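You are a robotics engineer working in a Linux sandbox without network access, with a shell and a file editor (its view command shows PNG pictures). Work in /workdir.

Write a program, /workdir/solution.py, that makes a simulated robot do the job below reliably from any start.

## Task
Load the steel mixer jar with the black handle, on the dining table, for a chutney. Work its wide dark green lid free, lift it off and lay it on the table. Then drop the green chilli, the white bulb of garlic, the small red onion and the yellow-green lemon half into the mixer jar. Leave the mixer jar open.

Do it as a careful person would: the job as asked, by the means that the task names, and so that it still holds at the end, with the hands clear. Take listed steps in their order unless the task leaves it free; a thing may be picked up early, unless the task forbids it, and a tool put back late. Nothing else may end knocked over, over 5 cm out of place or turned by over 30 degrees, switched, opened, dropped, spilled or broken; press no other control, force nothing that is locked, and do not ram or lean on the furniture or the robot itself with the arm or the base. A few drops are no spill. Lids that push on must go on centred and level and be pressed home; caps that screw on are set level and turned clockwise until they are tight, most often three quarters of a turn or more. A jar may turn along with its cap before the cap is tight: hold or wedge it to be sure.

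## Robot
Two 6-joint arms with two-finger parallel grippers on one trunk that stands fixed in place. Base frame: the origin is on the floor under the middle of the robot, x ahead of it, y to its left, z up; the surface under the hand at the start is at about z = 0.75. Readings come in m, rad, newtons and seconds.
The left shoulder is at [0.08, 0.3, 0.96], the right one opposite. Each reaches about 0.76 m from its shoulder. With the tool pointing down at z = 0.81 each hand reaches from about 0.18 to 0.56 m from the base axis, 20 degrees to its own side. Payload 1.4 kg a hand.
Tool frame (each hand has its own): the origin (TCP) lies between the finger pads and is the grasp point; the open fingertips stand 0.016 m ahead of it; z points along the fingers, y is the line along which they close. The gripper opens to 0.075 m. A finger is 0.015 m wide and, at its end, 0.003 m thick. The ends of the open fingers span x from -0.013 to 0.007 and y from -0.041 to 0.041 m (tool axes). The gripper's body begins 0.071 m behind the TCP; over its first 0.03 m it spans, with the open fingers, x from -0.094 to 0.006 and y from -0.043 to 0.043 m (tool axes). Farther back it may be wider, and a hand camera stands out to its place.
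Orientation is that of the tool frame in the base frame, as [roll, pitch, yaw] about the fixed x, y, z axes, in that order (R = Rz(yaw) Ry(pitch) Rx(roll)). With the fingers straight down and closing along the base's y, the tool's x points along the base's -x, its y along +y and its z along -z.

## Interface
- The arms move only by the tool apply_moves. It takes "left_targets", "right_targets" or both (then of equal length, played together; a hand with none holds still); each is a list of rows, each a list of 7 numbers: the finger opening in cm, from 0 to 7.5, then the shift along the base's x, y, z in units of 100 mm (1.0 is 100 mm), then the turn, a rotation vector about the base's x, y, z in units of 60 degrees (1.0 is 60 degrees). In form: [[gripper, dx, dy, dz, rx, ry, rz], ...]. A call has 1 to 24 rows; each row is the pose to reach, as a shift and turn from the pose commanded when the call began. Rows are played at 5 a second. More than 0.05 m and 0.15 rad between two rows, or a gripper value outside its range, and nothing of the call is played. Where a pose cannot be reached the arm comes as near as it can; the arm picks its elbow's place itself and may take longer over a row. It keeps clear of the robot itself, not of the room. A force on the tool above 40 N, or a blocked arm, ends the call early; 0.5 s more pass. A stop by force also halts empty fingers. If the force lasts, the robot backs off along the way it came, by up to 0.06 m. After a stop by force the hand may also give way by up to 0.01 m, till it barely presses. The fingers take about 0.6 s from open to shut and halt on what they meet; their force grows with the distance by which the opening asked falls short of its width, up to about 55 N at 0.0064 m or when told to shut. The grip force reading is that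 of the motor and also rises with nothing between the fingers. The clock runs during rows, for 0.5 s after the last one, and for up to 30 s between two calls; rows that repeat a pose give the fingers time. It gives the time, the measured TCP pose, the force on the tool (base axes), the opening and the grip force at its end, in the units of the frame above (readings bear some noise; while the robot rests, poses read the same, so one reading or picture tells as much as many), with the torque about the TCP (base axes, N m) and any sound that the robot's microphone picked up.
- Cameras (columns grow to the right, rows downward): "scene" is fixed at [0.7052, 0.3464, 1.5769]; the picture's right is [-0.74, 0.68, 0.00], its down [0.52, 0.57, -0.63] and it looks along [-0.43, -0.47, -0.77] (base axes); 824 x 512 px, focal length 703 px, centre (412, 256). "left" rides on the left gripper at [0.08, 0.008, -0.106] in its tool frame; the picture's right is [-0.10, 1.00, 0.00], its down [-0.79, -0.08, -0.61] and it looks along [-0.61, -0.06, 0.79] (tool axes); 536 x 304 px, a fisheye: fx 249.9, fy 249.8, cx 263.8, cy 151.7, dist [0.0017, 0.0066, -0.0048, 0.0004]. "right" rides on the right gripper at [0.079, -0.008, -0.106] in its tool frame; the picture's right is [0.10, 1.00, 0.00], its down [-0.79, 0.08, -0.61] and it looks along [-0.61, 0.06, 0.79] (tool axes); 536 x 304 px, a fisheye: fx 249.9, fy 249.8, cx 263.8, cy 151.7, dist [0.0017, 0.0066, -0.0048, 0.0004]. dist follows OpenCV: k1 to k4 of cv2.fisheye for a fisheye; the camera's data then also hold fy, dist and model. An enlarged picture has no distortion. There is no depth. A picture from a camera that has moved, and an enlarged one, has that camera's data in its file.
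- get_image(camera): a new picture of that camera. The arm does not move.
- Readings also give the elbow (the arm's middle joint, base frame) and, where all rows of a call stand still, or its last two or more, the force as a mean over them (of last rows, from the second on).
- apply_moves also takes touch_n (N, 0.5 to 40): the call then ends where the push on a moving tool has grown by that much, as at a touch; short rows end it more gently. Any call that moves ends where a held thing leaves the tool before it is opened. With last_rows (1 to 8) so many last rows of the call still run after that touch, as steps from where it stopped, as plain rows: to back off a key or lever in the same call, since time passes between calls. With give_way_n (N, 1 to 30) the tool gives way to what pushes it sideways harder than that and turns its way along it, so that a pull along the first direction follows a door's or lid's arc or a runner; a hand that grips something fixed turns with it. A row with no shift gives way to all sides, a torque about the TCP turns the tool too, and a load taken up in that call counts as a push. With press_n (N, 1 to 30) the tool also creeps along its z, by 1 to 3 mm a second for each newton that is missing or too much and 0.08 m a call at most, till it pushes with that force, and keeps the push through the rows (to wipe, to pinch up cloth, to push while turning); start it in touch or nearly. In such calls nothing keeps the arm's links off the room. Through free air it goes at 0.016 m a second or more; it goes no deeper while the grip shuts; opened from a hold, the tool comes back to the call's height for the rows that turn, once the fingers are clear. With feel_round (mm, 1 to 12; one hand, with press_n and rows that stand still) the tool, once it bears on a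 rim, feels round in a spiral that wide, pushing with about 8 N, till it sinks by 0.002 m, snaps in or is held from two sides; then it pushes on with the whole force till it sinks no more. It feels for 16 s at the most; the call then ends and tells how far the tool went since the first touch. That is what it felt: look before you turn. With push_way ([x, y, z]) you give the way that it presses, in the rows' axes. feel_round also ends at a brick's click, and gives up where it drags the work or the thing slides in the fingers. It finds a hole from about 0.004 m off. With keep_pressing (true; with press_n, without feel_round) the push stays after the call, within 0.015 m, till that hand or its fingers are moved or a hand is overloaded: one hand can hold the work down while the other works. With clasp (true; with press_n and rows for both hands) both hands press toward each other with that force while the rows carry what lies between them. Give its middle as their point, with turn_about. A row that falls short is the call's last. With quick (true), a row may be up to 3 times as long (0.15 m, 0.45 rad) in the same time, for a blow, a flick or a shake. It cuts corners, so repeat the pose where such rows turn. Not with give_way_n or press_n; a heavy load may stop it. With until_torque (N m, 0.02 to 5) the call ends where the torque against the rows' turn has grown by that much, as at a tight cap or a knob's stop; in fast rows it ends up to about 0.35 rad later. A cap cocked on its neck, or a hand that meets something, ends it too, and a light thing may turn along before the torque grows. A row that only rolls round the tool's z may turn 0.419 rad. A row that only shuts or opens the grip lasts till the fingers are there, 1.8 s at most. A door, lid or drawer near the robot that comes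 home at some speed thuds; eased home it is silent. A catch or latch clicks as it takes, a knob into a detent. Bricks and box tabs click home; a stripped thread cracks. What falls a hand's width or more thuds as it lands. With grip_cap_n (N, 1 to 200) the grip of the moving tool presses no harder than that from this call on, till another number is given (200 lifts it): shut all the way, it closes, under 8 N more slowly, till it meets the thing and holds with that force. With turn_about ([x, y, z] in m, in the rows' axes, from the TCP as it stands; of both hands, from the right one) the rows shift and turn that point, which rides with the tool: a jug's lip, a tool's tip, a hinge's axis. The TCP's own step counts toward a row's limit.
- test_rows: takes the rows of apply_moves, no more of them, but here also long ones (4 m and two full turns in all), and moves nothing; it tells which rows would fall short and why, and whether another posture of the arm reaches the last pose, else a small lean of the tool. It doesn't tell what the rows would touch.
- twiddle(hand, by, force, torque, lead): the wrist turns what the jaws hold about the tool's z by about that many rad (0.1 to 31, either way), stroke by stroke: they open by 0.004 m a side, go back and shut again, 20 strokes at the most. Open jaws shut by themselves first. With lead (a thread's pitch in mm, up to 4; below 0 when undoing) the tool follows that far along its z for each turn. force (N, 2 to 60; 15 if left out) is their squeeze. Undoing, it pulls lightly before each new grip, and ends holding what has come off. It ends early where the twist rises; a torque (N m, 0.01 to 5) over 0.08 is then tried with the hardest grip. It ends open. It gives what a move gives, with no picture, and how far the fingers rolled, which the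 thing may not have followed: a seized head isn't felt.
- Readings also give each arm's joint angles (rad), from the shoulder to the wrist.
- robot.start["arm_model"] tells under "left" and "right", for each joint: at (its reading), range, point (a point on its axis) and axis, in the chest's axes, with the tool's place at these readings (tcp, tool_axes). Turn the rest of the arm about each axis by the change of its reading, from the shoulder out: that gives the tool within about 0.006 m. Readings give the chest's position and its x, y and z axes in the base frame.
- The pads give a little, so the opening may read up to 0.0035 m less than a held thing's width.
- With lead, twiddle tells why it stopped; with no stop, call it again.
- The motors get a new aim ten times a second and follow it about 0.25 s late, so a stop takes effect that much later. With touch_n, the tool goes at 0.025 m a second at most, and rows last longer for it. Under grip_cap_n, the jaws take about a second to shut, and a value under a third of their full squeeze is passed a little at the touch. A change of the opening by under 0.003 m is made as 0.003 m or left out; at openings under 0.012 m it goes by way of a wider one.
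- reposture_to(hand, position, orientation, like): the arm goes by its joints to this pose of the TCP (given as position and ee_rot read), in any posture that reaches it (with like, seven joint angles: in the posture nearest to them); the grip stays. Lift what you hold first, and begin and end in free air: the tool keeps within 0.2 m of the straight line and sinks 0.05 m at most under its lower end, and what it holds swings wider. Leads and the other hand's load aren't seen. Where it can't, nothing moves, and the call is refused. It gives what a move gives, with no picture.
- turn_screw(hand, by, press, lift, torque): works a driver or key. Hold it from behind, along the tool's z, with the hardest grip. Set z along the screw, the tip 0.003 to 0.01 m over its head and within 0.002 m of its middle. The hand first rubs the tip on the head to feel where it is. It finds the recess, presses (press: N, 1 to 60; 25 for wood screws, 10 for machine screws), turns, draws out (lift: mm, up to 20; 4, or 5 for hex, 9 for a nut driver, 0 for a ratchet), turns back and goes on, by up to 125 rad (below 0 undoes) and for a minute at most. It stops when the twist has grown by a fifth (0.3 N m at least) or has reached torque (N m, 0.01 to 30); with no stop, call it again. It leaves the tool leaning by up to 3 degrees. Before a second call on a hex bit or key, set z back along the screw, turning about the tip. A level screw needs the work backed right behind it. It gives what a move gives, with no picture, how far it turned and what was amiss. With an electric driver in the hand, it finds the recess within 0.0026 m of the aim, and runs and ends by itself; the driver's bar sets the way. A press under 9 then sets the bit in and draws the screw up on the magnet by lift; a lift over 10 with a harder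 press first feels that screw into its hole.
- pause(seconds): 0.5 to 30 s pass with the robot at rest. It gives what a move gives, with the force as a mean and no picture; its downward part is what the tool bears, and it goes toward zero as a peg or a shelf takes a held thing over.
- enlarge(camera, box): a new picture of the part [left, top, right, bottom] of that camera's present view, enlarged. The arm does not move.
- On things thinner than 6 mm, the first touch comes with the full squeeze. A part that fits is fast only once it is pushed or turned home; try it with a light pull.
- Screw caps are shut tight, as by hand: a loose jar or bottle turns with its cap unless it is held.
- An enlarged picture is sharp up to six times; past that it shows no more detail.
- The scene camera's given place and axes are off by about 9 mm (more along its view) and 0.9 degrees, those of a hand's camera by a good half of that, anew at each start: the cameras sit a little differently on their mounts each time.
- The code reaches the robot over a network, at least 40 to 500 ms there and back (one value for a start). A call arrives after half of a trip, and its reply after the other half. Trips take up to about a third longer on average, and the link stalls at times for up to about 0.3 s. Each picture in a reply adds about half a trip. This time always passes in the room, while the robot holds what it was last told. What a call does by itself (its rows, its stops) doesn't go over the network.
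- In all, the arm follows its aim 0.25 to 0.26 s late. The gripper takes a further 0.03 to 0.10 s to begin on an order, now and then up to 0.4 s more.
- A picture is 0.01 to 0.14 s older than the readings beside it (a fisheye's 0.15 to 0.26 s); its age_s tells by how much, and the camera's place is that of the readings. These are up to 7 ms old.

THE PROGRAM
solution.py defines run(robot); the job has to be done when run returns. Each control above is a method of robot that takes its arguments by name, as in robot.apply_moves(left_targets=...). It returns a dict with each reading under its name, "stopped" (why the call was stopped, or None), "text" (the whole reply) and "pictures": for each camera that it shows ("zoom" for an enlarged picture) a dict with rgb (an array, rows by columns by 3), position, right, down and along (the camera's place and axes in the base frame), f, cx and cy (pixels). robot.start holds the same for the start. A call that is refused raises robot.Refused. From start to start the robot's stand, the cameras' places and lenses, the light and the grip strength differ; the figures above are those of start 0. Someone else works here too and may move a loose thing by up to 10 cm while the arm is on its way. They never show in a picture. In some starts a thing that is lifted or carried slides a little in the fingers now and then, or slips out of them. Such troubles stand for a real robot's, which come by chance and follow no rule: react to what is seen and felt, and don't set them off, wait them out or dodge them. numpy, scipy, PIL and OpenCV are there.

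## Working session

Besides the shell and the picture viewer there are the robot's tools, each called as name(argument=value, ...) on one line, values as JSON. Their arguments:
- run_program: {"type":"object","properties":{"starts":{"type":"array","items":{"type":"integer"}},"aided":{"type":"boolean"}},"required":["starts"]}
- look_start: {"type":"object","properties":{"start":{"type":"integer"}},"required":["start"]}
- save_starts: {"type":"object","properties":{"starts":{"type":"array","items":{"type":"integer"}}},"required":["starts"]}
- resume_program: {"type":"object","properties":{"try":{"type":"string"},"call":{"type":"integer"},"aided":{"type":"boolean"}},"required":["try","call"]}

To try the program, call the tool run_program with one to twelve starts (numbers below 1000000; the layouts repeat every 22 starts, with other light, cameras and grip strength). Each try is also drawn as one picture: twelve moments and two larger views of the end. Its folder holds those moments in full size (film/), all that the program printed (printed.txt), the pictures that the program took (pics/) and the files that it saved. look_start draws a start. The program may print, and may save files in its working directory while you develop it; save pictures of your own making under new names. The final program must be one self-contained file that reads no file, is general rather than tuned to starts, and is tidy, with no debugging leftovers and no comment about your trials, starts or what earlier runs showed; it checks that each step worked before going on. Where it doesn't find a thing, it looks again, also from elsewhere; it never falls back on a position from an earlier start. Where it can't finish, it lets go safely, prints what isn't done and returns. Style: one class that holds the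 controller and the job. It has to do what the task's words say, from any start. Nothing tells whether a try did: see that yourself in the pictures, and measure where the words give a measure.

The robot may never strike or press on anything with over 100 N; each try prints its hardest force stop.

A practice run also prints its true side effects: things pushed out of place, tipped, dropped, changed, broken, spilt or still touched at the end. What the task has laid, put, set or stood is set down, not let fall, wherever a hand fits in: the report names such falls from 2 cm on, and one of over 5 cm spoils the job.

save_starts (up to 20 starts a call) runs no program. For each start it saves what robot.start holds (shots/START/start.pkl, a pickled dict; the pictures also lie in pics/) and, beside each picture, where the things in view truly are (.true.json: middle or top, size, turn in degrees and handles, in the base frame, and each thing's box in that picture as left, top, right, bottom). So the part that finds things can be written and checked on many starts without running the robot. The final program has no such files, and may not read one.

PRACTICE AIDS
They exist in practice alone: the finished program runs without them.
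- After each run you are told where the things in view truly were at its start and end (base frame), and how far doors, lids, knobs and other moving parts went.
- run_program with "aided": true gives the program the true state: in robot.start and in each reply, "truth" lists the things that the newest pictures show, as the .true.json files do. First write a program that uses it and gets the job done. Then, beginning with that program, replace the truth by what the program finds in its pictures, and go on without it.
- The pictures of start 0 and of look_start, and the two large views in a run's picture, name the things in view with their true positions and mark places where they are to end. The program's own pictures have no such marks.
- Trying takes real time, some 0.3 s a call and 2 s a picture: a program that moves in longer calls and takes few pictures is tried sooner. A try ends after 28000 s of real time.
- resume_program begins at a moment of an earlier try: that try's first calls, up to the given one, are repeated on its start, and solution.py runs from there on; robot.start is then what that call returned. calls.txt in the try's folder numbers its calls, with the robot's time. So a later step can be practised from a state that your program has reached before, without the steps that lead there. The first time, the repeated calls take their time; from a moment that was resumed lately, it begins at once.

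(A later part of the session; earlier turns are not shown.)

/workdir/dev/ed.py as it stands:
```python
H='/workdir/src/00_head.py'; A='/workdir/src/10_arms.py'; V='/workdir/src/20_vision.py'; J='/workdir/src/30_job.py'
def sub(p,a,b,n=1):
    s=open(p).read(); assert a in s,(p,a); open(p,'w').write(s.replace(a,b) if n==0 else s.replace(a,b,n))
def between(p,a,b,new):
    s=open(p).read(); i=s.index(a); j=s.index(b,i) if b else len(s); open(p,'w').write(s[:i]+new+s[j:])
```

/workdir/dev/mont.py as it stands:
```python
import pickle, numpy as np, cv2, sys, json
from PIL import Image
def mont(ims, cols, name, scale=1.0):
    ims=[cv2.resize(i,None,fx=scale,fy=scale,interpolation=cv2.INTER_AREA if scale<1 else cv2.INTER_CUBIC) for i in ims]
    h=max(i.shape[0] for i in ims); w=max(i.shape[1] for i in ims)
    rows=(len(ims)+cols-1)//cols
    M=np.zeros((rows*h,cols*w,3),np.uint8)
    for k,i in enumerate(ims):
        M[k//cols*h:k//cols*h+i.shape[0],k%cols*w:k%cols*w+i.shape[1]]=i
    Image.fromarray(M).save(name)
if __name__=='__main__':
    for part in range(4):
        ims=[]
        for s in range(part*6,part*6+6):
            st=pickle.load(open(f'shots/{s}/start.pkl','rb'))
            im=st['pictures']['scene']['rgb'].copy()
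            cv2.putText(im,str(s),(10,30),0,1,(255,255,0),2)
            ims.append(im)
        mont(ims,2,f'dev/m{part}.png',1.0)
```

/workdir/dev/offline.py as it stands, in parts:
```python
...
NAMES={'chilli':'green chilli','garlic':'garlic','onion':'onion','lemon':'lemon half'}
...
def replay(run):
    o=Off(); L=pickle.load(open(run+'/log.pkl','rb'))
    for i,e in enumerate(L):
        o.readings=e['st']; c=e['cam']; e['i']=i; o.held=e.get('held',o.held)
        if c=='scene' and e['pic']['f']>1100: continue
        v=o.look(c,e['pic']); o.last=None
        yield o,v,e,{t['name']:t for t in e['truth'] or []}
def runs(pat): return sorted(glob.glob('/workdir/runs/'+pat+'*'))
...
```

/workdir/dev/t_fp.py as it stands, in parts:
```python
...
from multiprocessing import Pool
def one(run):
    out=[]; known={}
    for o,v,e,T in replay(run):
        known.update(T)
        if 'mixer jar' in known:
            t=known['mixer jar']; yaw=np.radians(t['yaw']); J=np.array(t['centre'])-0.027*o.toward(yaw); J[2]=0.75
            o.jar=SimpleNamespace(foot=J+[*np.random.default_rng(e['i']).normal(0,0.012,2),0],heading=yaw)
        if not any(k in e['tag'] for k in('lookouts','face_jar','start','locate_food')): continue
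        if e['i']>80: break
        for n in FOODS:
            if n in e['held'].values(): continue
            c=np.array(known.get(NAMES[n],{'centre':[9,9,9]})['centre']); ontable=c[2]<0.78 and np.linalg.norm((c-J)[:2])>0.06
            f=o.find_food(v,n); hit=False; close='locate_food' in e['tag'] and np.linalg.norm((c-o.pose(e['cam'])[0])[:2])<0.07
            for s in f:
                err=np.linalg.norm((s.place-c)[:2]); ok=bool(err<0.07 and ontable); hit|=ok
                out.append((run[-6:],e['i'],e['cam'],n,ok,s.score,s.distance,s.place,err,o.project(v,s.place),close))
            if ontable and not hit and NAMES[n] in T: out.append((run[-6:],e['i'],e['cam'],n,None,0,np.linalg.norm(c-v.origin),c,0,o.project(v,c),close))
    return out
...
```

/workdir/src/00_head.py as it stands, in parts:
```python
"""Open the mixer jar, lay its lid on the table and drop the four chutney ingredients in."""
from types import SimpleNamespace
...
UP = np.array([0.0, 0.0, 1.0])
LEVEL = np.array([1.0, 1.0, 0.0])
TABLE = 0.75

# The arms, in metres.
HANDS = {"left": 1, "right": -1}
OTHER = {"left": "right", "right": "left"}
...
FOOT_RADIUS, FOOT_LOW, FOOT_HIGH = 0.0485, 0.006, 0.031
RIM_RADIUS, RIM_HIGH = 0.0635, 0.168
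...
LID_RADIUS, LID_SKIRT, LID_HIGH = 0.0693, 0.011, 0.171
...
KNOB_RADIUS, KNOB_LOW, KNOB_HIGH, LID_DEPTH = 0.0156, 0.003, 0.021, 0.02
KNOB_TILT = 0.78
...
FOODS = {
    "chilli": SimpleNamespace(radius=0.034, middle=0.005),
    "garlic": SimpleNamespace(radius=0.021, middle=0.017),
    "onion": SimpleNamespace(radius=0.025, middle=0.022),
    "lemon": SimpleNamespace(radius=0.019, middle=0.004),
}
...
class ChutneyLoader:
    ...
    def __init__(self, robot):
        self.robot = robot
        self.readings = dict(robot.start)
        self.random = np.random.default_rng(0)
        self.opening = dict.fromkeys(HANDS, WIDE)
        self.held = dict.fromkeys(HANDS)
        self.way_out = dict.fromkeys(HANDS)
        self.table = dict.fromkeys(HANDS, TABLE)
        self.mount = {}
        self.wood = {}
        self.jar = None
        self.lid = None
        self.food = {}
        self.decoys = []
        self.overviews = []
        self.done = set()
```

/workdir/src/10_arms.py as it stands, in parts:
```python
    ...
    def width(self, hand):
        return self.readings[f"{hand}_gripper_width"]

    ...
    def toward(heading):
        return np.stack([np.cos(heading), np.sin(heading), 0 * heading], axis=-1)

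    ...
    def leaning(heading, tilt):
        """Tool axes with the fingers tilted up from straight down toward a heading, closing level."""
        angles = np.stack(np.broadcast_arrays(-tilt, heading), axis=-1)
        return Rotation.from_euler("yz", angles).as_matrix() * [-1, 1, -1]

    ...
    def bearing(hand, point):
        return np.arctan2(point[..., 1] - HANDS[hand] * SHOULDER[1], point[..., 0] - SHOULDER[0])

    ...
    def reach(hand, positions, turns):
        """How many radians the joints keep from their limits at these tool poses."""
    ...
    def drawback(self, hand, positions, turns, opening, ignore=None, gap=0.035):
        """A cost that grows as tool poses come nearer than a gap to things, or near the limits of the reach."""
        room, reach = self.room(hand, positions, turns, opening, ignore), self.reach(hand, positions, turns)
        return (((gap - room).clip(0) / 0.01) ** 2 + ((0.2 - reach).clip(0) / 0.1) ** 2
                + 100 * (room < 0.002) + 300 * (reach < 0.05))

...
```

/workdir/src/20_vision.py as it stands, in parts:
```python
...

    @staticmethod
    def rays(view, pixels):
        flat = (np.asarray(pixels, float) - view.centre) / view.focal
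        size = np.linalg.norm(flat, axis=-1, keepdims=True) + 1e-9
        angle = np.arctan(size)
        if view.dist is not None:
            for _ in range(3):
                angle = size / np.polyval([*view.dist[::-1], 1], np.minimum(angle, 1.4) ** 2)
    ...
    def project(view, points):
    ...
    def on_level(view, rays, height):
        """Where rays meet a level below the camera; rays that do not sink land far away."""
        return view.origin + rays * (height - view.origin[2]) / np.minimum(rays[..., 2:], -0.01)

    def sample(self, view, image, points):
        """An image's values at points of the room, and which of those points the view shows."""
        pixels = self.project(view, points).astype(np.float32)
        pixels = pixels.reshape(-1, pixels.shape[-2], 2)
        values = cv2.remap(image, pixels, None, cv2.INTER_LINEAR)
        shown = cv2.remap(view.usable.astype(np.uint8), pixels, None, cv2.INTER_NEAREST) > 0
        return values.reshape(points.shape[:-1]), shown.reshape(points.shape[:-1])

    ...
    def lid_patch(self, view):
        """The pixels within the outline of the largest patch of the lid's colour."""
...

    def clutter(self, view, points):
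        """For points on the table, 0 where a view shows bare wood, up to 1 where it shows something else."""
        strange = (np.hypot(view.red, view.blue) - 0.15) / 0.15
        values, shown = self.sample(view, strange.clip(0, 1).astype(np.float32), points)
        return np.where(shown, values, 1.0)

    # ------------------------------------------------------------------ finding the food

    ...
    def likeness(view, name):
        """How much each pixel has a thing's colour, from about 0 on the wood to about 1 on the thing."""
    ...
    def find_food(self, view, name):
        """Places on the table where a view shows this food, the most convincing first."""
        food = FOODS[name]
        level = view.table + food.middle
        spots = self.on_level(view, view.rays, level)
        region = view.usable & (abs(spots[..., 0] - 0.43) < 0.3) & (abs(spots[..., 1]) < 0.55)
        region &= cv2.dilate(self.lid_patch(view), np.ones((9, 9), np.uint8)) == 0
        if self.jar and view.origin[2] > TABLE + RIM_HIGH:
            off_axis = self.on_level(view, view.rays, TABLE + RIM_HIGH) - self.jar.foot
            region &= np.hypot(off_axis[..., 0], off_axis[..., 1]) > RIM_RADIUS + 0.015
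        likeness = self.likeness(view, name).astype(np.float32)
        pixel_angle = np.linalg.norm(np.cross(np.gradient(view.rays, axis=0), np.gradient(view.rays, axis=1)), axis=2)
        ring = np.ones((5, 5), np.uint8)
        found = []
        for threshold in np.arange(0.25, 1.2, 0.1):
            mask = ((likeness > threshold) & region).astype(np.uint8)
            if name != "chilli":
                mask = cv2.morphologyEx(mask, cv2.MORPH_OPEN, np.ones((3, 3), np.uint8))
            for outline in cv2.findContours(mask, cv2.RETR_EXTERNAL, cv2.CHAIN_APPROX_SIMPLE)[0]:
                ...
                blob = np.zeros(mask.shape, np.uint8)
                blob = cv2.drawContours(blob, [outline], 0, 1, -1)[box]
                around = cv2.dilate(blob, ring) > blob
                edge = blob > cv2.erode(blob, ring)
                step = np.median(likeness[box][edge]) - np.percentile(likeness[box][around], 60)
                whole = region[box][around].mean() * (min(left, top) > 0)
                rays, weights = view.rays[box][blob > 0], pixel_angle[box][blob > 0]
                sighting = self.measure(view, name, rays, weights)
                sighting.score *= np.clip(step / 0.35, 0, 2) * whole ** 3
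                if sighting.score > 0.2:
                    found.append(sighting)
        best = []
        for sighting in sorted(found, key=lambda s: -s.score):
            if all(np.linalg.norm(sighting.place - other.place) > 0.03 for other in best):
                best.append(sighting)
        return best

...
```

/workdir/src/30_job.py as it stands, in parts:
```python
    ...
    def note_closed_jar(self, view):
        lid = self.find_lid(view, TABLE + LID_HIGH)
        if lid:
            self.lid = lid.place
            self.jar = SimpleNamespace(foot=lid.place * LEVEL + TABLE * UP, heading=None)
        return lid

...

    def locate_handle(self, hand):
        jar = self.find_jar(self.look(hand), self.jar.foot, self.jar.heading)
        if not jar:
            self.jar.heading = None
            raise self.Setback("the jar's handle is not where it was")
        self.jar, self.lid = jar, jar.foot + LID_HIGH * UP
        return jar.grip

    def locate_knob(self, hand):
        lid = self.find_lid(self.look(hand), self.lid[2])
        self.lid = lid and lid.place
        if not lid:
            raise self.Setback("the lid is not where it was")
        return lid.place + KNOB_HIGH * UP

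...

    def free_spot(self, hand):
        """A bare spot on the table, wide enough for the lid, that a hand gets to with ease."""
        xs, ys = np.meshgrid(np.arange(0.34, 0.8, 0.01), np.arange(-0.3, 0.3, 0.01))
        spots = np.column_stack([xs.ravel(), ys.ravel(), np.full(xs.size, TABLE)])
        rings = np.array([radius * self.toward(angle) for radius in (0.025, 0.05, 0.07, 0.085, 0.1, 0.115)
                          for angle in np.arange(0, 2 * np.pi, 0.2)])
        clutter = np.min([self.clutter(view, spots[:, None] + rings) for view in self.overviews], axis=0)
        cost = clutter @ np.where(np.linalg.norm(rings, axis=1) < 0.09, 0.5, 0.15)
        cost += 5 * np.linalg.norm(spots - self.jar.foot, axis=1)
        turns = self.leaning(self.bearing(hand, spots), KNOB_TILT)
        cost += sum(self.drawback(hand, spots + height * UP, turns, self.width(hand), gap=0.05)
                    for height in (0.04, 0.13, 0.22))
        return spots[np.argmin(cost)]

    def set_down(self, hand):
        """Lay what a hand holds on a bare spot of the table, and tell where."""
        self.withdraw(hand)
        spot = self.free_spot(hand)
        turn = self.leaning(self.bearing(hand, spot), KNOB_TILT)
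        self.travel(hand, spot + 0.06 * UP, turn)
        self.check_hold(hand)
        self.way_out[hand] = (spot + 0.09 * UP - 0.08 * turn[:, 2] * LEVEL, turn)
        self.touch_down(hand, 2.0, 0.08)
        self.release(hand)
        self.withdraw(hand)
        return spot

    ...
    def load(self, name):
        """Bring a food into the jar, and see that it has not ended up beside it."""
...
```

View /workdir/dev/m1.png

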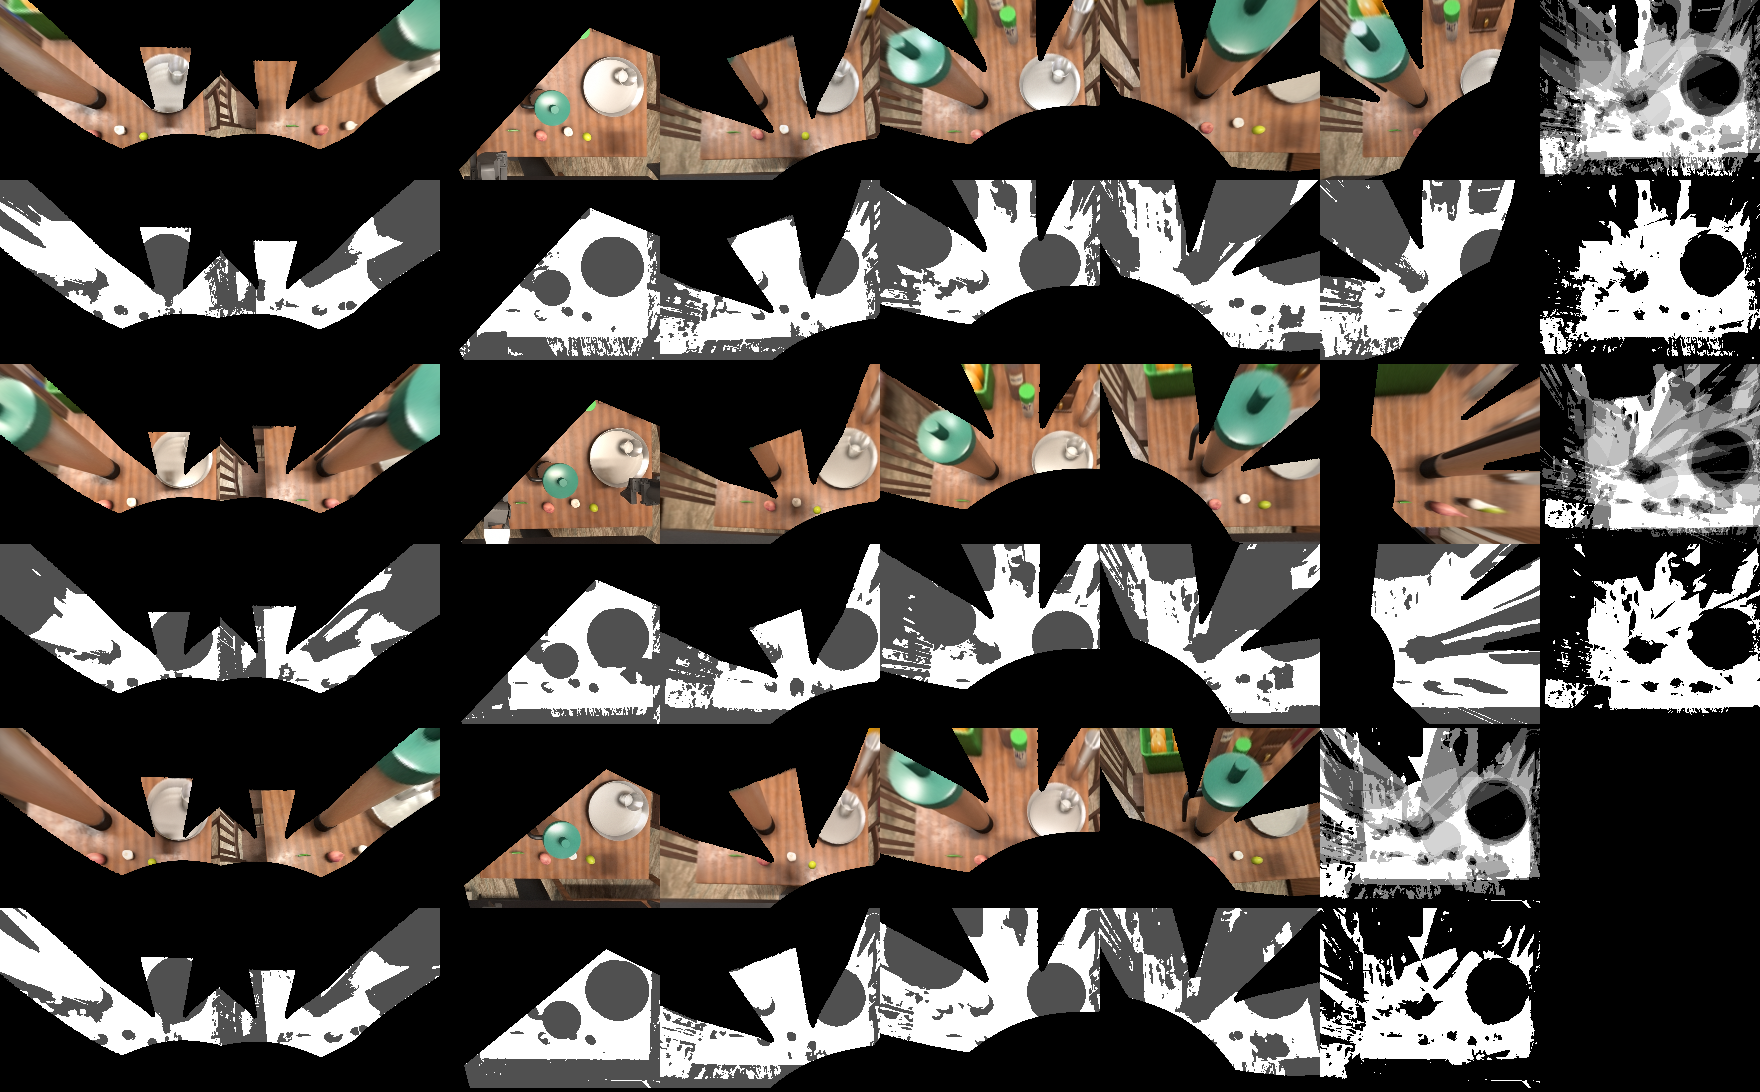

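```bash
cd /workdir/dev && python - <<'E'
s=open('t_fp.py').read()
s=s.replace("o.project(v,s.place),close))","o.project(v,s.place),close,feat(o,v,s)))")
s=s.replace("def one(run):",'''def feat(o,v,s):
    ring=s.place*LEVEL+TABLE*UP+np.array([r*o.toward(a) for r in(0.045,0.06,0.075) for a in np.arange(0,6.28,0.26)])
    out=[]
    for im in(np.hypot(v.red,v.blue)/0.2+np.clip(-v.light-0.15,0,9)/0.4,np.hypot(v.red,v.blue)/0.25+np.clip(-v.light-0.3,0,9)/0.5,np.hypot(v.red,v.blue)/0.3+np.clip(-v.light-0.4,0,9)/0.3):
        val,sh=o.sample(v,im.astype(np.float32),ring); out.append(((val<1)&sh).sum()/max(sh.sum(),1))
    return np.array(out)
def one(run):''')
open('t_fp3.py','w').write(s)
E
python t_fp3.py 00[78] >/dev/null; python - <<'E'
import pickle,numpy as np
np.set_printoptions(precision=2,suppress=True,linewidth=200)
R=pickle.load(open('/tmp/fp.pkl','rb'))
for close in (True,False):
    F=np.array([r[11] for r in R if r[4] and r[10]==close]); print(close,len(F),np.percentile(F,[0,2,5,10,25,50],axis=0).T)
F=np.array([r[11] for r in R if r[4] is False and r[5]>0.5]); print('FP',len(F),np.percentile(F,[50,75,90,95,100],axis=0).T)
for r in R:
    if r[4] is False and r[5]>0.5 and r[11][1]>0.4: print(r[:4],round(r[5],2),(r[7]*1000).round(),r[11])
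E
```

```text
True 133 [[0.42 0.48 0.5  0.56 0.62 0.7 ]
 [0.57 0.64 0.68 0.73 0.83 0.9 ]
 [0.57 0.63 0.68 0.74 0.82 0.89]]
False 237 [[0.41 0.68 0.72 0.8  0.88 0.96]
 [0.6  0.71 0.73 0.83 0.95 0.98]
 [0.6  0.72 0.75 0.85 0.96 0.99]]
FP 47 [[0.39 0.5  0.61 0.78 0.91]
 [0.66 0.71 0.76 0.82 0.91]
 [0.67 0.78 0.81 0.84 0.91]]
('start0', 2, 'left', 'garlic') 0.54 [439. 519. 767.] [0.16 0.71 0.76]
('start0', 24, 'left', 'garlic') 0.61 [473. 420. 767.] [0.27 0.69 0.71]
('start0', 40, 'left', 'lemon') 0.93 [ 355. -270.  754.] [0.91 0.91 0.91]
('start0', 60, 'right', 'chilli') 0.78 [544. -94. 755.] [0.79 0.87 0.87]
('start2', 28, 'right', 'garlic') 0.67 [499. 459. 767.] [0.35 0.67 0.71]
('start2', 49, 'right', 'garlic') 1.27 [492. 447. 767.] [0.2  0.52 0.6 ]
('start2', 53, 'right', 'garlic') 1.15 [474. 409. 767.] [0.32 0.64 0.69]
('start2', 61, 'left', 'garlic') 0.76 [579. 333. 767.] [0.54 0.76 0.81]
('start2', 62, 'left', 'garlic') 0.76 [640. 346. 767.] [0.55 0.75 0.8 ]
('start2', 65, 'left', 'garlic') 0.54 [627. 342. 767.] [0.51 0.75 0.73]
('start2', 66, 'left', 'garlic') 0.55 [617. 383. 767.] [0.23 0.57 0.56]
('start2', 67, 'left', 'garlic') 0.89 [607. 359. 767.] [0.51 0.66 0.67]
('start2', 67, 'left', 'garlic') 0.56 [609. 407. 767.] [0.16 0.59 0.5 ]
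('start2', 69, 'left', 'garlic') 1.06 [630. 359. 767.] [0.39 0.67 0.67]
('start2', 69, 'left', 'garlic') 0.52 [530. 520. 767.] [0.19 0.7  0.72]
('start2', 70, 'left', 'garlic') 0.84 [612. 349. 767.] [0.37 0.69 0.69]
('start2', 70, 'left', 'garlic') 0.64 [615. 393. 767.] [0.11 0.46 0.49]
('start2', 72, 'left', 'garlic') 0.89 [634. 359. 767.] [0.44 0.67 0.67]
('start2', 72, 'left', 'garlic') 0.53 [532. 520. 767.] [0.23 0.64 0.7 ]
('start2', 73, 'left', 'garlic') 0.84 [616. 349. 767.] [0.49 0.71 0.7 ]
('start2', 73, 'left', 'garlic') 0.56 [618. 393. 767.] [0.2  0.62 0.61]
('start2', 75, 'left', 'garlic') 1.17 [628. 355. 767.] [0.45 0.71 0.71]
('start3', 33, 'left', 'chilli') 0.96 [ 548. -135.  755.] [0.78 0.81 0.81]
('start3', 69, 'left', 'chilli') 0.59 [ 547. -128.  755.] [0.61 0.65 0.67]
('start3', 74, 'left', 'chilli') 0.6 [ 550. -133.  755.] [0.6  0.6  0.61]
('start3', 79, 'left', 'chilli') 0.58 [ 549. -131.  755.] [0.56 0.64 0.65]
('start4', 49, 'left', 'garlic') 0.89 [549. 321. 767.] [0.56 0.71 0.81]
('start4', 50, 'left', 'garlic') 0.68 [606. 344. 767.] [0.43 0.65 0.77]
('start4', 54, 'left', 'garlic') 0.51 [550. 478. 767.] [0.17 0.57 0.56]
('start5', 47, 'right', 'chilli') 0.57 [ 560. -145.  755.] [0.77 0.82 0.84]
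('start5', 55, 'left', 'garlic') 0.75 [500. 357. 767.] [0.45 0.69 0.79]
('start5', 56, 'left', 'garlic') 1.02 [556. 344. 767.] [0.41 0.69 0.79]
('start5', 59, 'left', 'garlic') 1.19 [579. 354. 767.] [0.36 0.68 0.64]
('start5', 60, 'left', 'garlic') 0.69 [592. 346. 767.] [0.43 0.65 0.62]
('start5', 64, 'left', 'garlic') 0.67 [498. 356. 767.] [0.47 0.68 0.79]
('start5', 66, 'left', 'garlic') 0.51 [575. 427. 767.] [0.08 0.43 0.38]
('start5', 67, 'left', 'garlic') 0.61 [594. 427. 767.] [0.21 0.53 0.52]
('start5', 71, 'left', 'garlic') 0.79 [501. 358. 767.] [0.45 0.72 0.79]
('start5', 72, 'left', 'garlic') 1.1 [581. 352. 767.] [0.34 0.58 0.58]
('start5', 73, 'left', 'garlic') 0.85 [595. 344. 767.] [0.47 0.65 0.64]
('start5', 73, 'left', 'garlic') 0.6 [592. 388. 767.] [0.19 0.61 0.6 ]
('start5', 75, 'left', 'garlic') 0.99 [598. 352. 767.] [0.32 0.58 0.58]
('start5', 75, 'left', 'garlic') 0.67 [594. 399. 767.] [0.04 0.44 0.44]
('start6', 44, 'right', 'chilli') 0.82 [402. 457. 755.] [0.   0.48 0.33]
('start6', 45, 'right', 'chilli') 0.78 [376. 335. 755.] [0.49 0.77 0.84]
```

```bash
cd /workdir/dev && cat > e2.py <<'E'
from ed import *
sub(H,"TABLE = 0.75\n","TABLE = 0.75\nCELL = 0.01\nGRID = np.stack(np.broadcast_arrays(*np.ogrid[0.1:1.0:CELL, -0.6:0.6:CELL], TABLE), axis=-1)\n")
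sub(H,"        self.overviews = []\n","        self.spare = np.zeros(GRID.shape[:2])\n        self.tabletop = None\n")
between(V,"    def clutter(self, view, points):","    # ------------------------------------------------------------------ finding the food",'''    def map_table(self, views):
        """Let views vote on which cells are bare wood; note the tabletop's outline and the space round each cell."""
        votes = np.zeros(GRID.shape[:2])
        for view in views:
            strange = np.hypot(view.red, view.blue) / 0.22 + np.clip(-view.light - 0.15, 0, None) / 0.4
            values, shown = self.sample(view, strange.astype(np.float32), GRID)
            for height in np.linspace(0, LID_HIGH + KNOB_HIGH, 8):
                passing = self.on_level(view, GRID - view.origin, TABLE + height)
                shown &= self.span(passing, self.jar.foot) > LID_RADIUS + 0.1 * height
            votes += shown * np.where(values < 1, 1, -0.9)
        bare = cv2.medianBlur((votes > 0).astype(np.uint8), 3)
        self.spare = CELL * cv2.distanceTransform(np.pad(bare, 1), cv2.DIST_L2, 5)[1:-1, 1:-1]
        labels = cv2.connectedComponents((self.spare > 0.025).astype(np.uint8))[1]
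        broad = labels == np.bincount(labels[labels > 0], minlength=1).argmax()
        self.tabletop = cv2.convexHull(GRID[broad][:, :2].astype(np.float32))

    def on_tabletop(self, place):
        return self.tabletop is None or cv2.pointPolygonTest(self.tabletop, place[:2].tolist(), True) > -0.035

''')
sub(A,'''    @staticmethod
    def wrapped(''','''    @staticmethod
    def span(one, other):
        """The level distance between points."""
        return np.linalg.norm((one - other)[..., :2], axis=-1)

    @staticmethod
    def wrapped(''')
sub(V,'''            off_axis = self.on_level(view, view.rays, TABLE + RIM_HIGH) - self.jar.foot
            region &= np.hypot(off_axis[..., 0], off_axis[..., 1]) > RIM_RADIUS + 0.015
''','''            region &= self.span(self.on_level(view, view.rays, TABLE + RIM_HIGH), self.jar.foot) > RIM_RADIUS + 0.015
''')
sub(V,'''        region &= cv2.dilate(self.lid_patch(view), np.ones((9, 9), np.uint8)) == 0
''','''        teal = cv2.erode((self.likeness(view, "lid") > 0.7).astype(np.uint8), np.ones((3, 3), np.uint8))
        region &= cv2.dilate(teal | self.lid_patch(view), np.ones((9, 9), np.uint8)) == 0
''')
sub(V,'''                sighting.score *= np.clip(step / 0.35, 0, 2) * whole ** 3
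''','''                sighting.score *= np.clip(step / 0.35, 0, 2) * whole ** 3
                sighting.score *= 1 if self.on_tabletop(sighting.place) else 0.3
''')
between(J,"    def free_spot(self, hand):","    def set_down(self, hand):",'''    def free_spot(self, hand):
        """A bare spot on the table, with space to spare for the lid, that a hand gets to with ease."""
        wide = self.spare > 0.5 * self.spare.max()
        spots, spare = GRID[wide], self.spare[wide] - LID_RADIUS
        turns = self.leaning(self.bearing(hand, spots), KNOB_TILT)
        cost = ((0.06 - spare).clip(0) / 0.01) ** 2 + 3 * self.span(spots, self.jar.foot)
        cost += sum(self.drawback(hand, spots + height * UP, turns, self.width(hand), gap=0.04)
                    for height in (0.04, 0.13, 0.22))
        return spots[np.argmin(cost)]

''')
E
python e2.py && cat > t_map.py <<'E'
from offline import *
from PIL import Image
ims=[]
for run in runs(sys.argv[1]):
    views=[]; known={}
    for o,v,e,T in replay(run):
        known.update(T)
        if 'start' in e['tag'] and e['cam']=='scene': continue
        if 'start' in e['tag'] or 'survey' in e['tag']:
            views.append(v); 
            if 'survey' in e['tag']: o.note_closed_jar(v)
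        elif len(views) and o.tabletop is None: o.map_table(views)
        if 'locate_knob' in e['tag']: break
    t=known['mixer jar']; yaw=np.radians(t['yaw']); J=np.array(t['centre'])-0.027*o.toward(yaw); J[2]=0.75
    o.jar=SimpleNamespace(foot=J,heading=yaw); o.held={'left':'handle','right':'lid'}
    for n in FOODS: o.food[n]=SimpleNamespace(place=np.array(known[NAMES[n]]['centre']))
    s=o.free_spot('right')
    gaps={k:round((np.linalg.norm((np.array(t['centre'])-s)[:2])-max(t['size'][:2])/2-0.0693)*1000) for k,t in known.items() if 'mixer' not in k}
    gaps['jar']=round((o.span(J,s)-0.0635-0.0693)*1000)
    print(run[-6:],(s-J)*1000,sorted(gaps.items(),key=lambda a:a[1])[:4],'reach',[round(float(o.reach('right',s+h*UP,o.leaning(o.bearing('right',s),0.78))),2) for h in(0.04,0.22)])
    im=np.dstack([np.clip(o.spare*1500+60*(o.spare>0),0,255)]*3).astype(np.uint8); im=cv2.resize(im,None,fx=3,fy=3,interpolation=0)
    P=lambda p:(int((p[1]+0.6)*300),int((p[0]-0.1)*300))
    cv2.polylines(im,[np.array([P(p) for p in o.tabletop[:,0]])],True,(255,0,0)); cv2.circle(im,P(s),21,(0,255,0))
    for n in FOODS: cv2.circle(im,P(o.food[n].place),3,(255,255,0))
    ims.append(im[::-1,::-1].copy())
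mont(ims,4,'/workdir/dev/m1.png')
E
python t_map.py 00[78]
```

```text
Traceback (most recent call last):
  File "/workdir/dev/t_map.py", line 18, in <module>
    gaps={k:round((np.linalg.norm((np.array(t['centre'])-s)[:2])-max(t['size'][:2])/2-0.0693)*1000) for k,t in known.items() if 'mixer' not in k}
                                                                     ~^^^^^^^^
KeyError: 'size'
```

View /workdir/dev/m1.png

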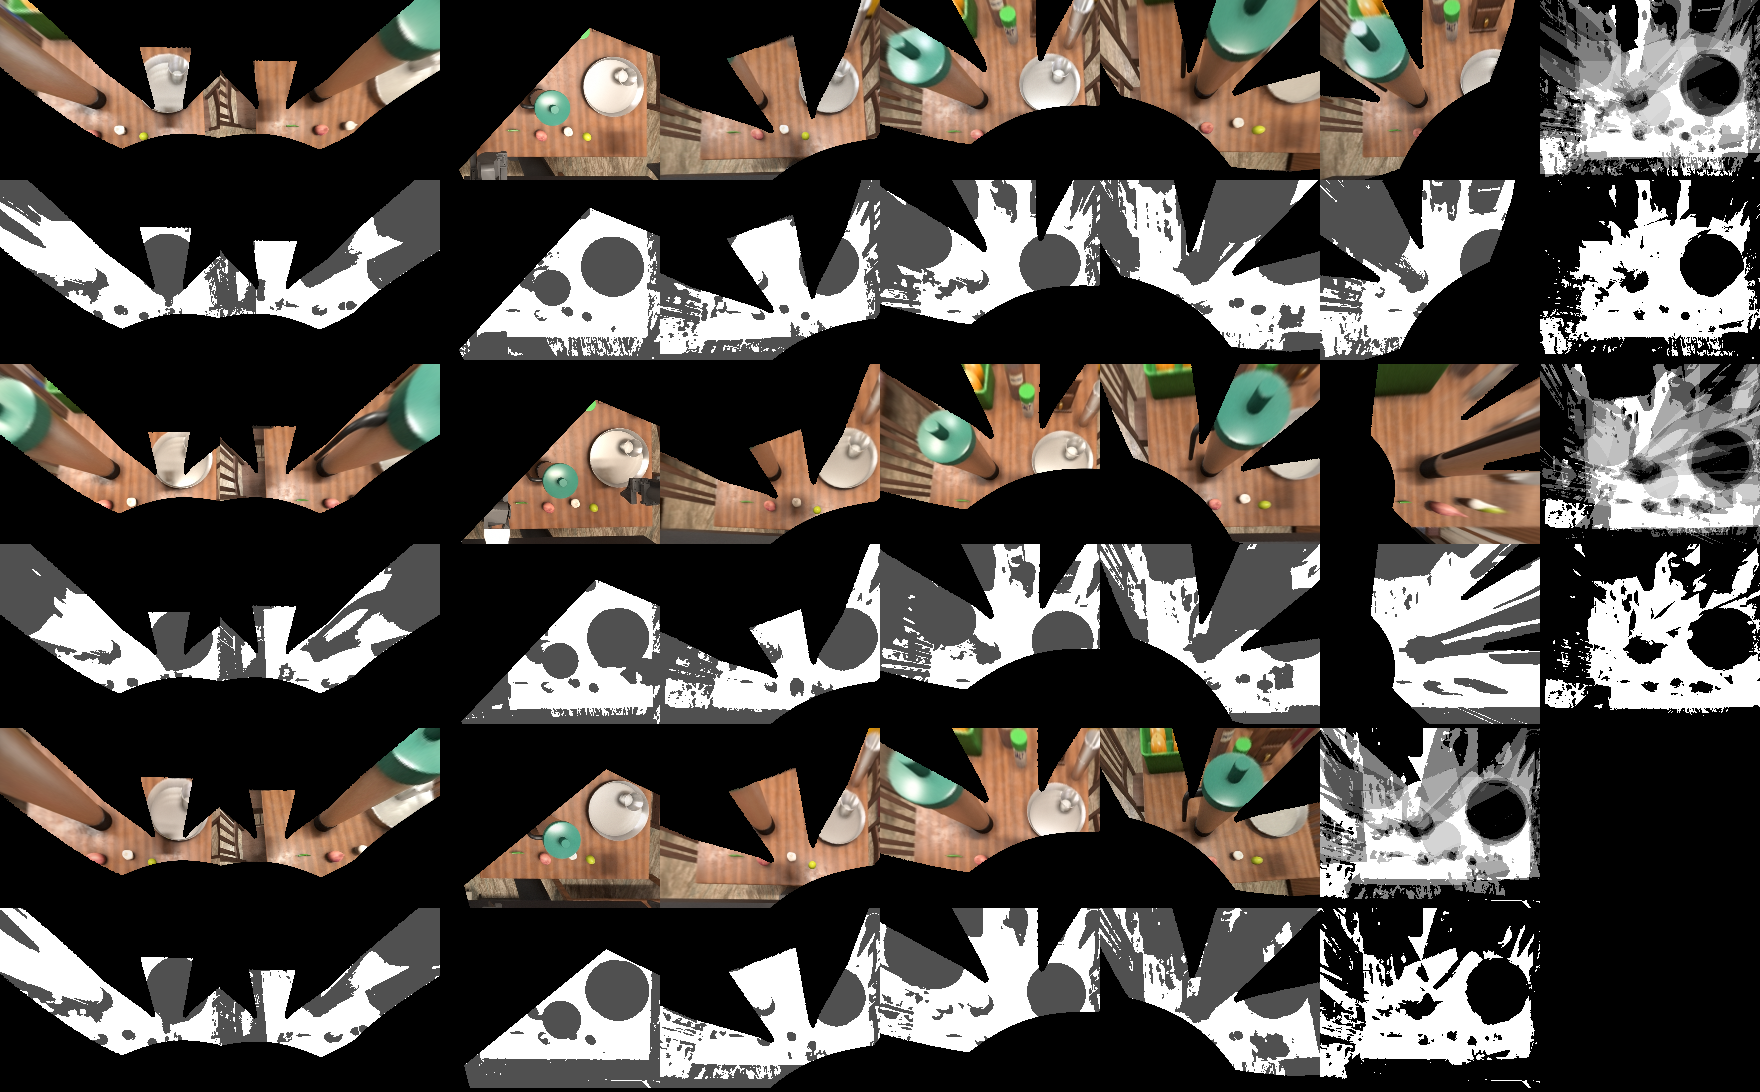

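```bash
cd /workdir/dev && sed -i "s/if 'mixer' not in k}/if 'mixer' not in k and 'size' in t}/" t_map.py && python t_map.py 00[78]
```

```text
start1 [-169.7  136.6    0. ] [('jar', 85), ('garlic', 107), ('green chilli', 118), ('lemon half', 132)] reach [0.64, 0.48]
start0 [-200.4 -479.1    0. ] [('steel plate', 63), ('lemon half', 151), ('steel bowl', 196), ('garlic', 250)] reach [0.19, 0.67]
start2 [-206.9 -441.     0. ] [('steel plate', 58), ('lemon half', 111), ('steel bowl', 199), ('garlic', 211)] reach [0.17, 0.66]
start3 [-216.9 -449.1    0. ] [('steel plate', 70), ('lemon half', 122), ('steel bowl', 210), ('garlic', 223)] reach [0.08, 0.61]
start4 [ 141.1 -110.1    0. ] [('jar', 46), ('steel plate', 51), ('jar lid', 81), ('plastic jar', 85)] reach [0.4, 0.18]
start5 [-189.6  239.9    0. ] [('green chilli', 23), ('onion', 154), ('jar', 173), ('garlic', 291)] reach [0.32, 0.06]
start6 [-180. -421.    0.] [('steel plate', 33), ('lemon half', 91), ('steel bowl', 178), ('garlic', 189)] reach [0.16, 0.65]
```

View /workdir/dev/m1.png

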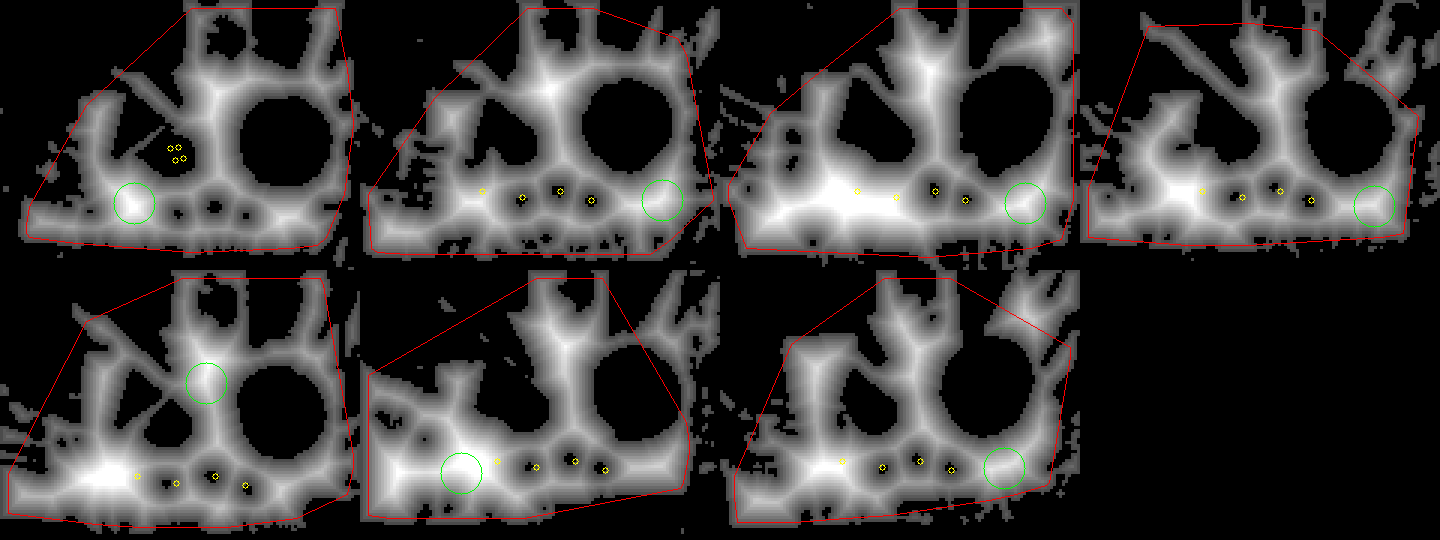

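```bash
cd /workdir/dev && cat > t_wood.py <<'E'
from offline import *
from PIL import Image
ims=[]
xs,ys=np.meshgrid(np.arange(1.0,0.1,-0.005),np.arange(0.55,-0.55,-0.005),indexing='ij'); G=np.dstack([xs,ys,np.full(xs.shape,0.75)])
A=np.zeros((400,500,3),np.float32); B=np.zeros((400,500,3),np.float32);C=np.zeros((400,500,3),np.float32)
for run in runs('008'):
    for o,v,e,T in replay(run):
        if 'locate_handle' in e['tag'] or e['i']>7: break
        if e['i'] in(0,6): continue
        f=[o.sample(v,x.astype(np.float32),G) for x in(v.red,v.blue,v.light)]; sh=f[0][1]; r,b,l=[x[0] for x in f]
        tab=sh&(xs>0.27)&(xs<0.42)&(ys<0.24)&(ys>-0.42); off=sh&((ys>0.37)&(xs<0.55)|(xs<0.18))
        for m,c in((tab,1),(off,0)):
            for im,(u,w) in((A,(r,l)),(B,(r,b)),(C,(r+b,l))):
                np.add.at(im[...,c],(np.clip(200-w[m]*(200 if im is not B else 400),0,399).astype(int),np.clip(250+u[m]*400,0,499).astype(int)),1)
out=[]
for im in(A,B,C):
    im=np.clip(np.log1p(cv2.GaussianBlur(im,(0,0),1.5)*3)*55,0,255).astype(np.uint8); im[::40,::2]=90; im[::2,10::40]=90; im[200]=160; im[:,250]=160; out.append(im)
Image.fromarray(np.hstack(out)).save('m1.png')
E
python t_wood.py
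```

```text
(no output)
```

View /workdir/dev/m1.png

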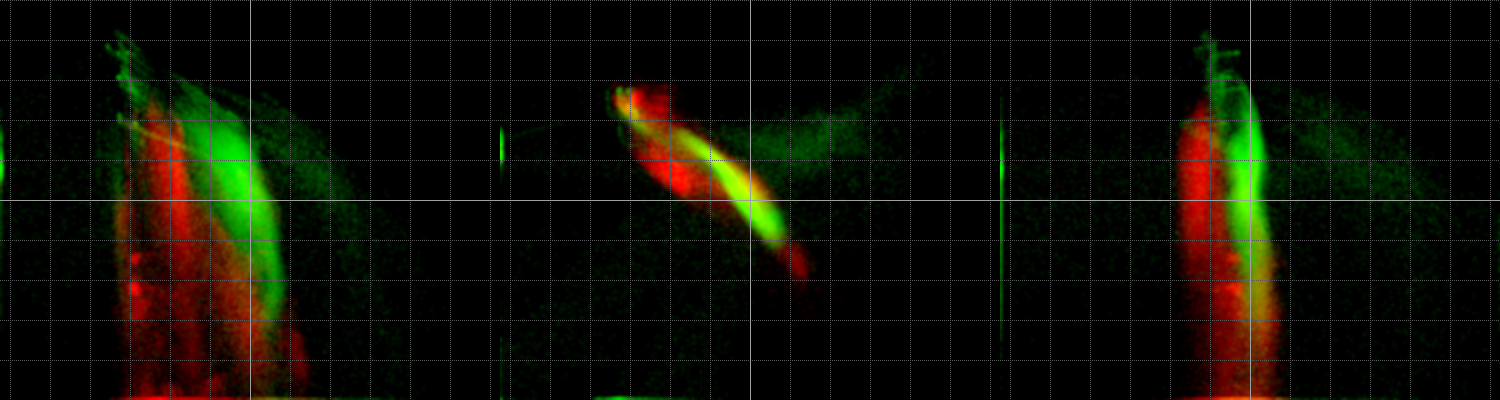

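```bash
cd /workdir/dev && cat > e3.py <<'E'
from ed import *
sub(V,'''            strange = np.hypot(view.red, view.blue) / 0.22 + np.clip(-view.light - 0.15, 0, None) / 0.4
            values, shown = self.sample(view, strange.astype(np.float32), GRID)
''','''            wood = (abs(view.red + view.blue) < 0.075) & (view.red + 0.21 * view.light > -0.09) & (view.light > -0.7)
            values, shown = self.sample(view, wood.astype(np.float32), GRID)
''')
sub(V,"votes += shown * np.where(values < 1, 1, -0.9)","votes += shown * (values - 0.45)")
E
python e3.py && python - <<'E'
s=open('t_map.py').read()
s=s.replace("        elif len(views) and o.tabletop is None: o.map_table(views)\n        if 'locate_knob' in e['tag']: break\n","        if 'face_jar' in e['tag']: views.append(v); o.map_table(views); break\n")
open('t_map.py','w').write(s)
E
python t_map.py 00[78]
```

```text
Traceback (most recent call last):
  File "/workdir/dev/t_map.py", line 16, in <module>
    s=o.free_spot('right')
  File "all", line 847, in free_spot
ValueError: attempt to get argmin of an empty sequence
```

```bash
cd /workdir/dev && sed -i "s/if 'face_jar' in e\['tag'\]:/if 'face_jar' in e['tag'] or e['i']==7:/" t_map.py && python t_map.py 00[78]
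```

```text
start1 [ 170. -140.    0.] [('steel plate', 32), ('jar lid', 52), ('plastic jar', 56), ('jar', 87)] reach [0.36, 0.13]
start0 [-190. -450.    0.] [('steel plate', 51), ('lemon half', 121), ('steel bowl', 190), ('garlic', 220)] reach [0.15, 0.64]
start2 [-190. -430.    0.] [('steel plate', 45), ('lemon half', 101), ('steel bowl', 188), ('garlic', 200)] reach [0.19, 0.67]
start3 [-210. -450.    0.] [('steel plate', 70), ('lemon half', 122), ('steel bowl', 210), ('garlic', 223)] reach [0.08, 0.61]
start4 [ 160. -110.    0.] [('steel plate', 55), ('jar', 61), ('jar lid', 72), ('plastic jar', 75)] reach [0.36, 0.13]
start5 [-180. -400.    0.] [('steel plate', 29), ('lemon half', 71), ('garlic', 169), ('steel bowl', 178)] reach [0.19, 0.67]
start6 [-180. -450.    0.] [('steel plate', 42), ('lemon half', 121), ('steel bowl', 180), ('garlic', 219)] reach [0.19, 0.67]
```

View /workdir/dev/m1.png

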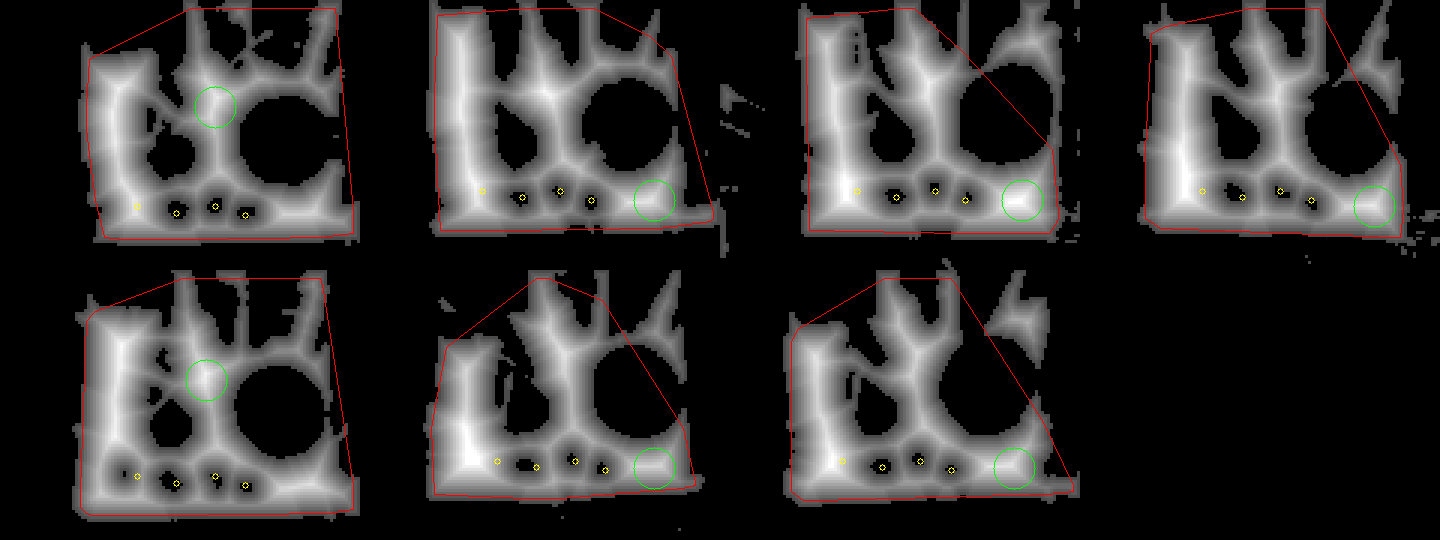

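```bash
cd /workdir/dev && cat > e4.py <<'E'
from ed import *
between(J,"        cost = ((0.06 - spare)","        return spots[np.argmin(cost)]",'''        cost = ((0.05 - spare).clip(0) / 0.01) ** 2 + ((self.span(spots, self.jar.foot) - 0.2).clip(0) / 0.05) ** 2
        cost += sum(self.drawback(hand, spots + height * UP, turns, self.width(hand), gap=0.04)
                    for height in (0.04, 0.12))
''')
sub(V,"shown &= self.span(passing, self.jar.foot) > LID_RADIUS + 0.1 * height","shown &= self.span(passing, self.jar.foot) > FOOT_RADIUS + 0.2 * height")
E
python e4.py; python t_map.py 00[78]
```

```text
start1 [ 200. -150.    0.] [('jar lid', 21), ('plastic jar', 24), ('steel plate', 38), ('jar', 117)] reach [0.25, -0.15]
start0 [ 130. -120.    0.] [('steel plate', 36), ('jar', 44), ('steel bowl', 178), ('garlic', 199)] reach [0.21, -0.15]
start2 [ 140. -110.    0.] [('jar', 45), ('steel plate', 48), ('steel bowl', 189), ('garlic', 210)] reach [0.24, -0.15]
start3 [ 130. -120.    0.] [('steel plate', 36), ('jar', 44), ('steel bowl', 178), ('garlic', 199)] reach [0.21, -0.15]
start4 [ 170. -100.    0.] [('jar', 64), ('jar lid', 67), ('steel plate', 68), ('plastic jar', 71)] reach [0.31, 0.03]
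start5 [ 140. -100.    0.] [('jar', 39), ('steel plate', 58), ('steel bowl', 199), ('garlic', 211)] reach [0.22, -0.15]
start6 [ 130. -120.    0.] [('steel plate', 36), ('jar', 44), ('steel bowl', 178), ('garlic', 199)] reach [0.21, -0.15]
```

```bash
cd /workdir/dev && cat > e5.py <<'E'
from ed import *
sub(J,"((self.span(spots, self.jar.foot) - 0.2).clip(0) / 0.05) ** 2","((self.span(spots, self.jar.foot) - 0.15).clip(0) / 0.04) ** 2")
E
python e5.py; python t_map.py 00[78]; python t_view.py 008_start0 mouth 46,47,48 008_start3 mouth 36,37,38 | cut -c1-200; grep PIC ../runs/008_start0/moves.txt | sed -n 42,50p;  grep PIC ../runs/008_start3/moves.txt | sed -n 33,38p
```

```text
start1 [ 120. -120.    0.] [('steel plate', 33), ('jar', 37), ('jar lid', 106), ('plastic jar', 110)] reach [0.51, 0.32]
start0 [ 130. -120.    0.] [('steel plate', 36), ('jar', 44), ('steel bowl', 178), ('garlic', 199)] reach [0.21, -0.15]
start2 [ 140. -110.    0.] [('jar', 45), ('steel plate', 48), ('steel bowl', 189), ('garlic', 210)] reach [0.24, -0.15]
start3 [ 120. -120.    0.] [('steel plate', 33), ('jar', 37), ('steel bowl', 178), ('garlic', 189)] reach [0.26, -0.15]
start4 [ 150. -110.    0.] [('steel plate', 51), ('jar', 53), ('jar lid', 81), ('plastic jar', 85)] reach [0.4, 0.18]
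start5 [ 140. -100.    0.] [('jar', 39), ('steel plate', 58), ('steel bowl', 199), ('garlic', 211)] reach [0.22, -0.15]
start6 [ 130. -120.    0.] [('steel plate', 36), ('jar', 44), ('steel bowl', 178), ('garlic', 199)] reach [0.21, -0.15]
008_start0 46 left load.pick.locate_food (array([-4.2,  1. , -4.4]), array([0., 0.]))
008_start0 47 left load.pick.locate_food (array([-32.2,  53.5, -13.6]), array([-0.,  0.]))
008_start0 48 left oad.drop.close_in.locate_mouth (array([ -5. , -10.3,  23.7]), array([-3.2, -4.2]))
008_start3 36 left load.pick.locate_food (array([-4.2,  1. , -4.4]), array([0., 0.]))
008_start3 37 left load.pick.locate_food (array([-32.2,  53.5, -13.6]), array([-0.,  0.]))
008_start3 38 left oad.drop.close_in.locate_mouth (array([-4.2, -4.7, 11.6]), array([-1.1, -3.1]))
133 PIC 44 left load.pick.close_in.locate_food
137 PIC 45 left load.pick.locate_food
143 PIC 46 left load.pick.locate_food
148 PIC 47 left load.pick.locate_food
152 PIC 48 left load.drop.close_in.locate_mouth
154 PIC 49 left load.drop.close_in.locate_mouth
157 PIC 50 left load.drop.close_in.locate_mouth
159 PIC 51 left load.drop.close_in.locate_mouth
162 PIC 52 left load.drop.close_in.locate_mouth
109 PIC 35 left load.pick.close_in.locate_food
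112 PIC 36 left load.pick.locate_food
118 PIC 37 left load.pick.locate_food
122 PIC 38 left load.drop.close_in.locate_mouth
125 PIC 39 left load.drop.close_in.locate_mouth
128 PIC 40 left load.drop.close_in.locate_mouth
```

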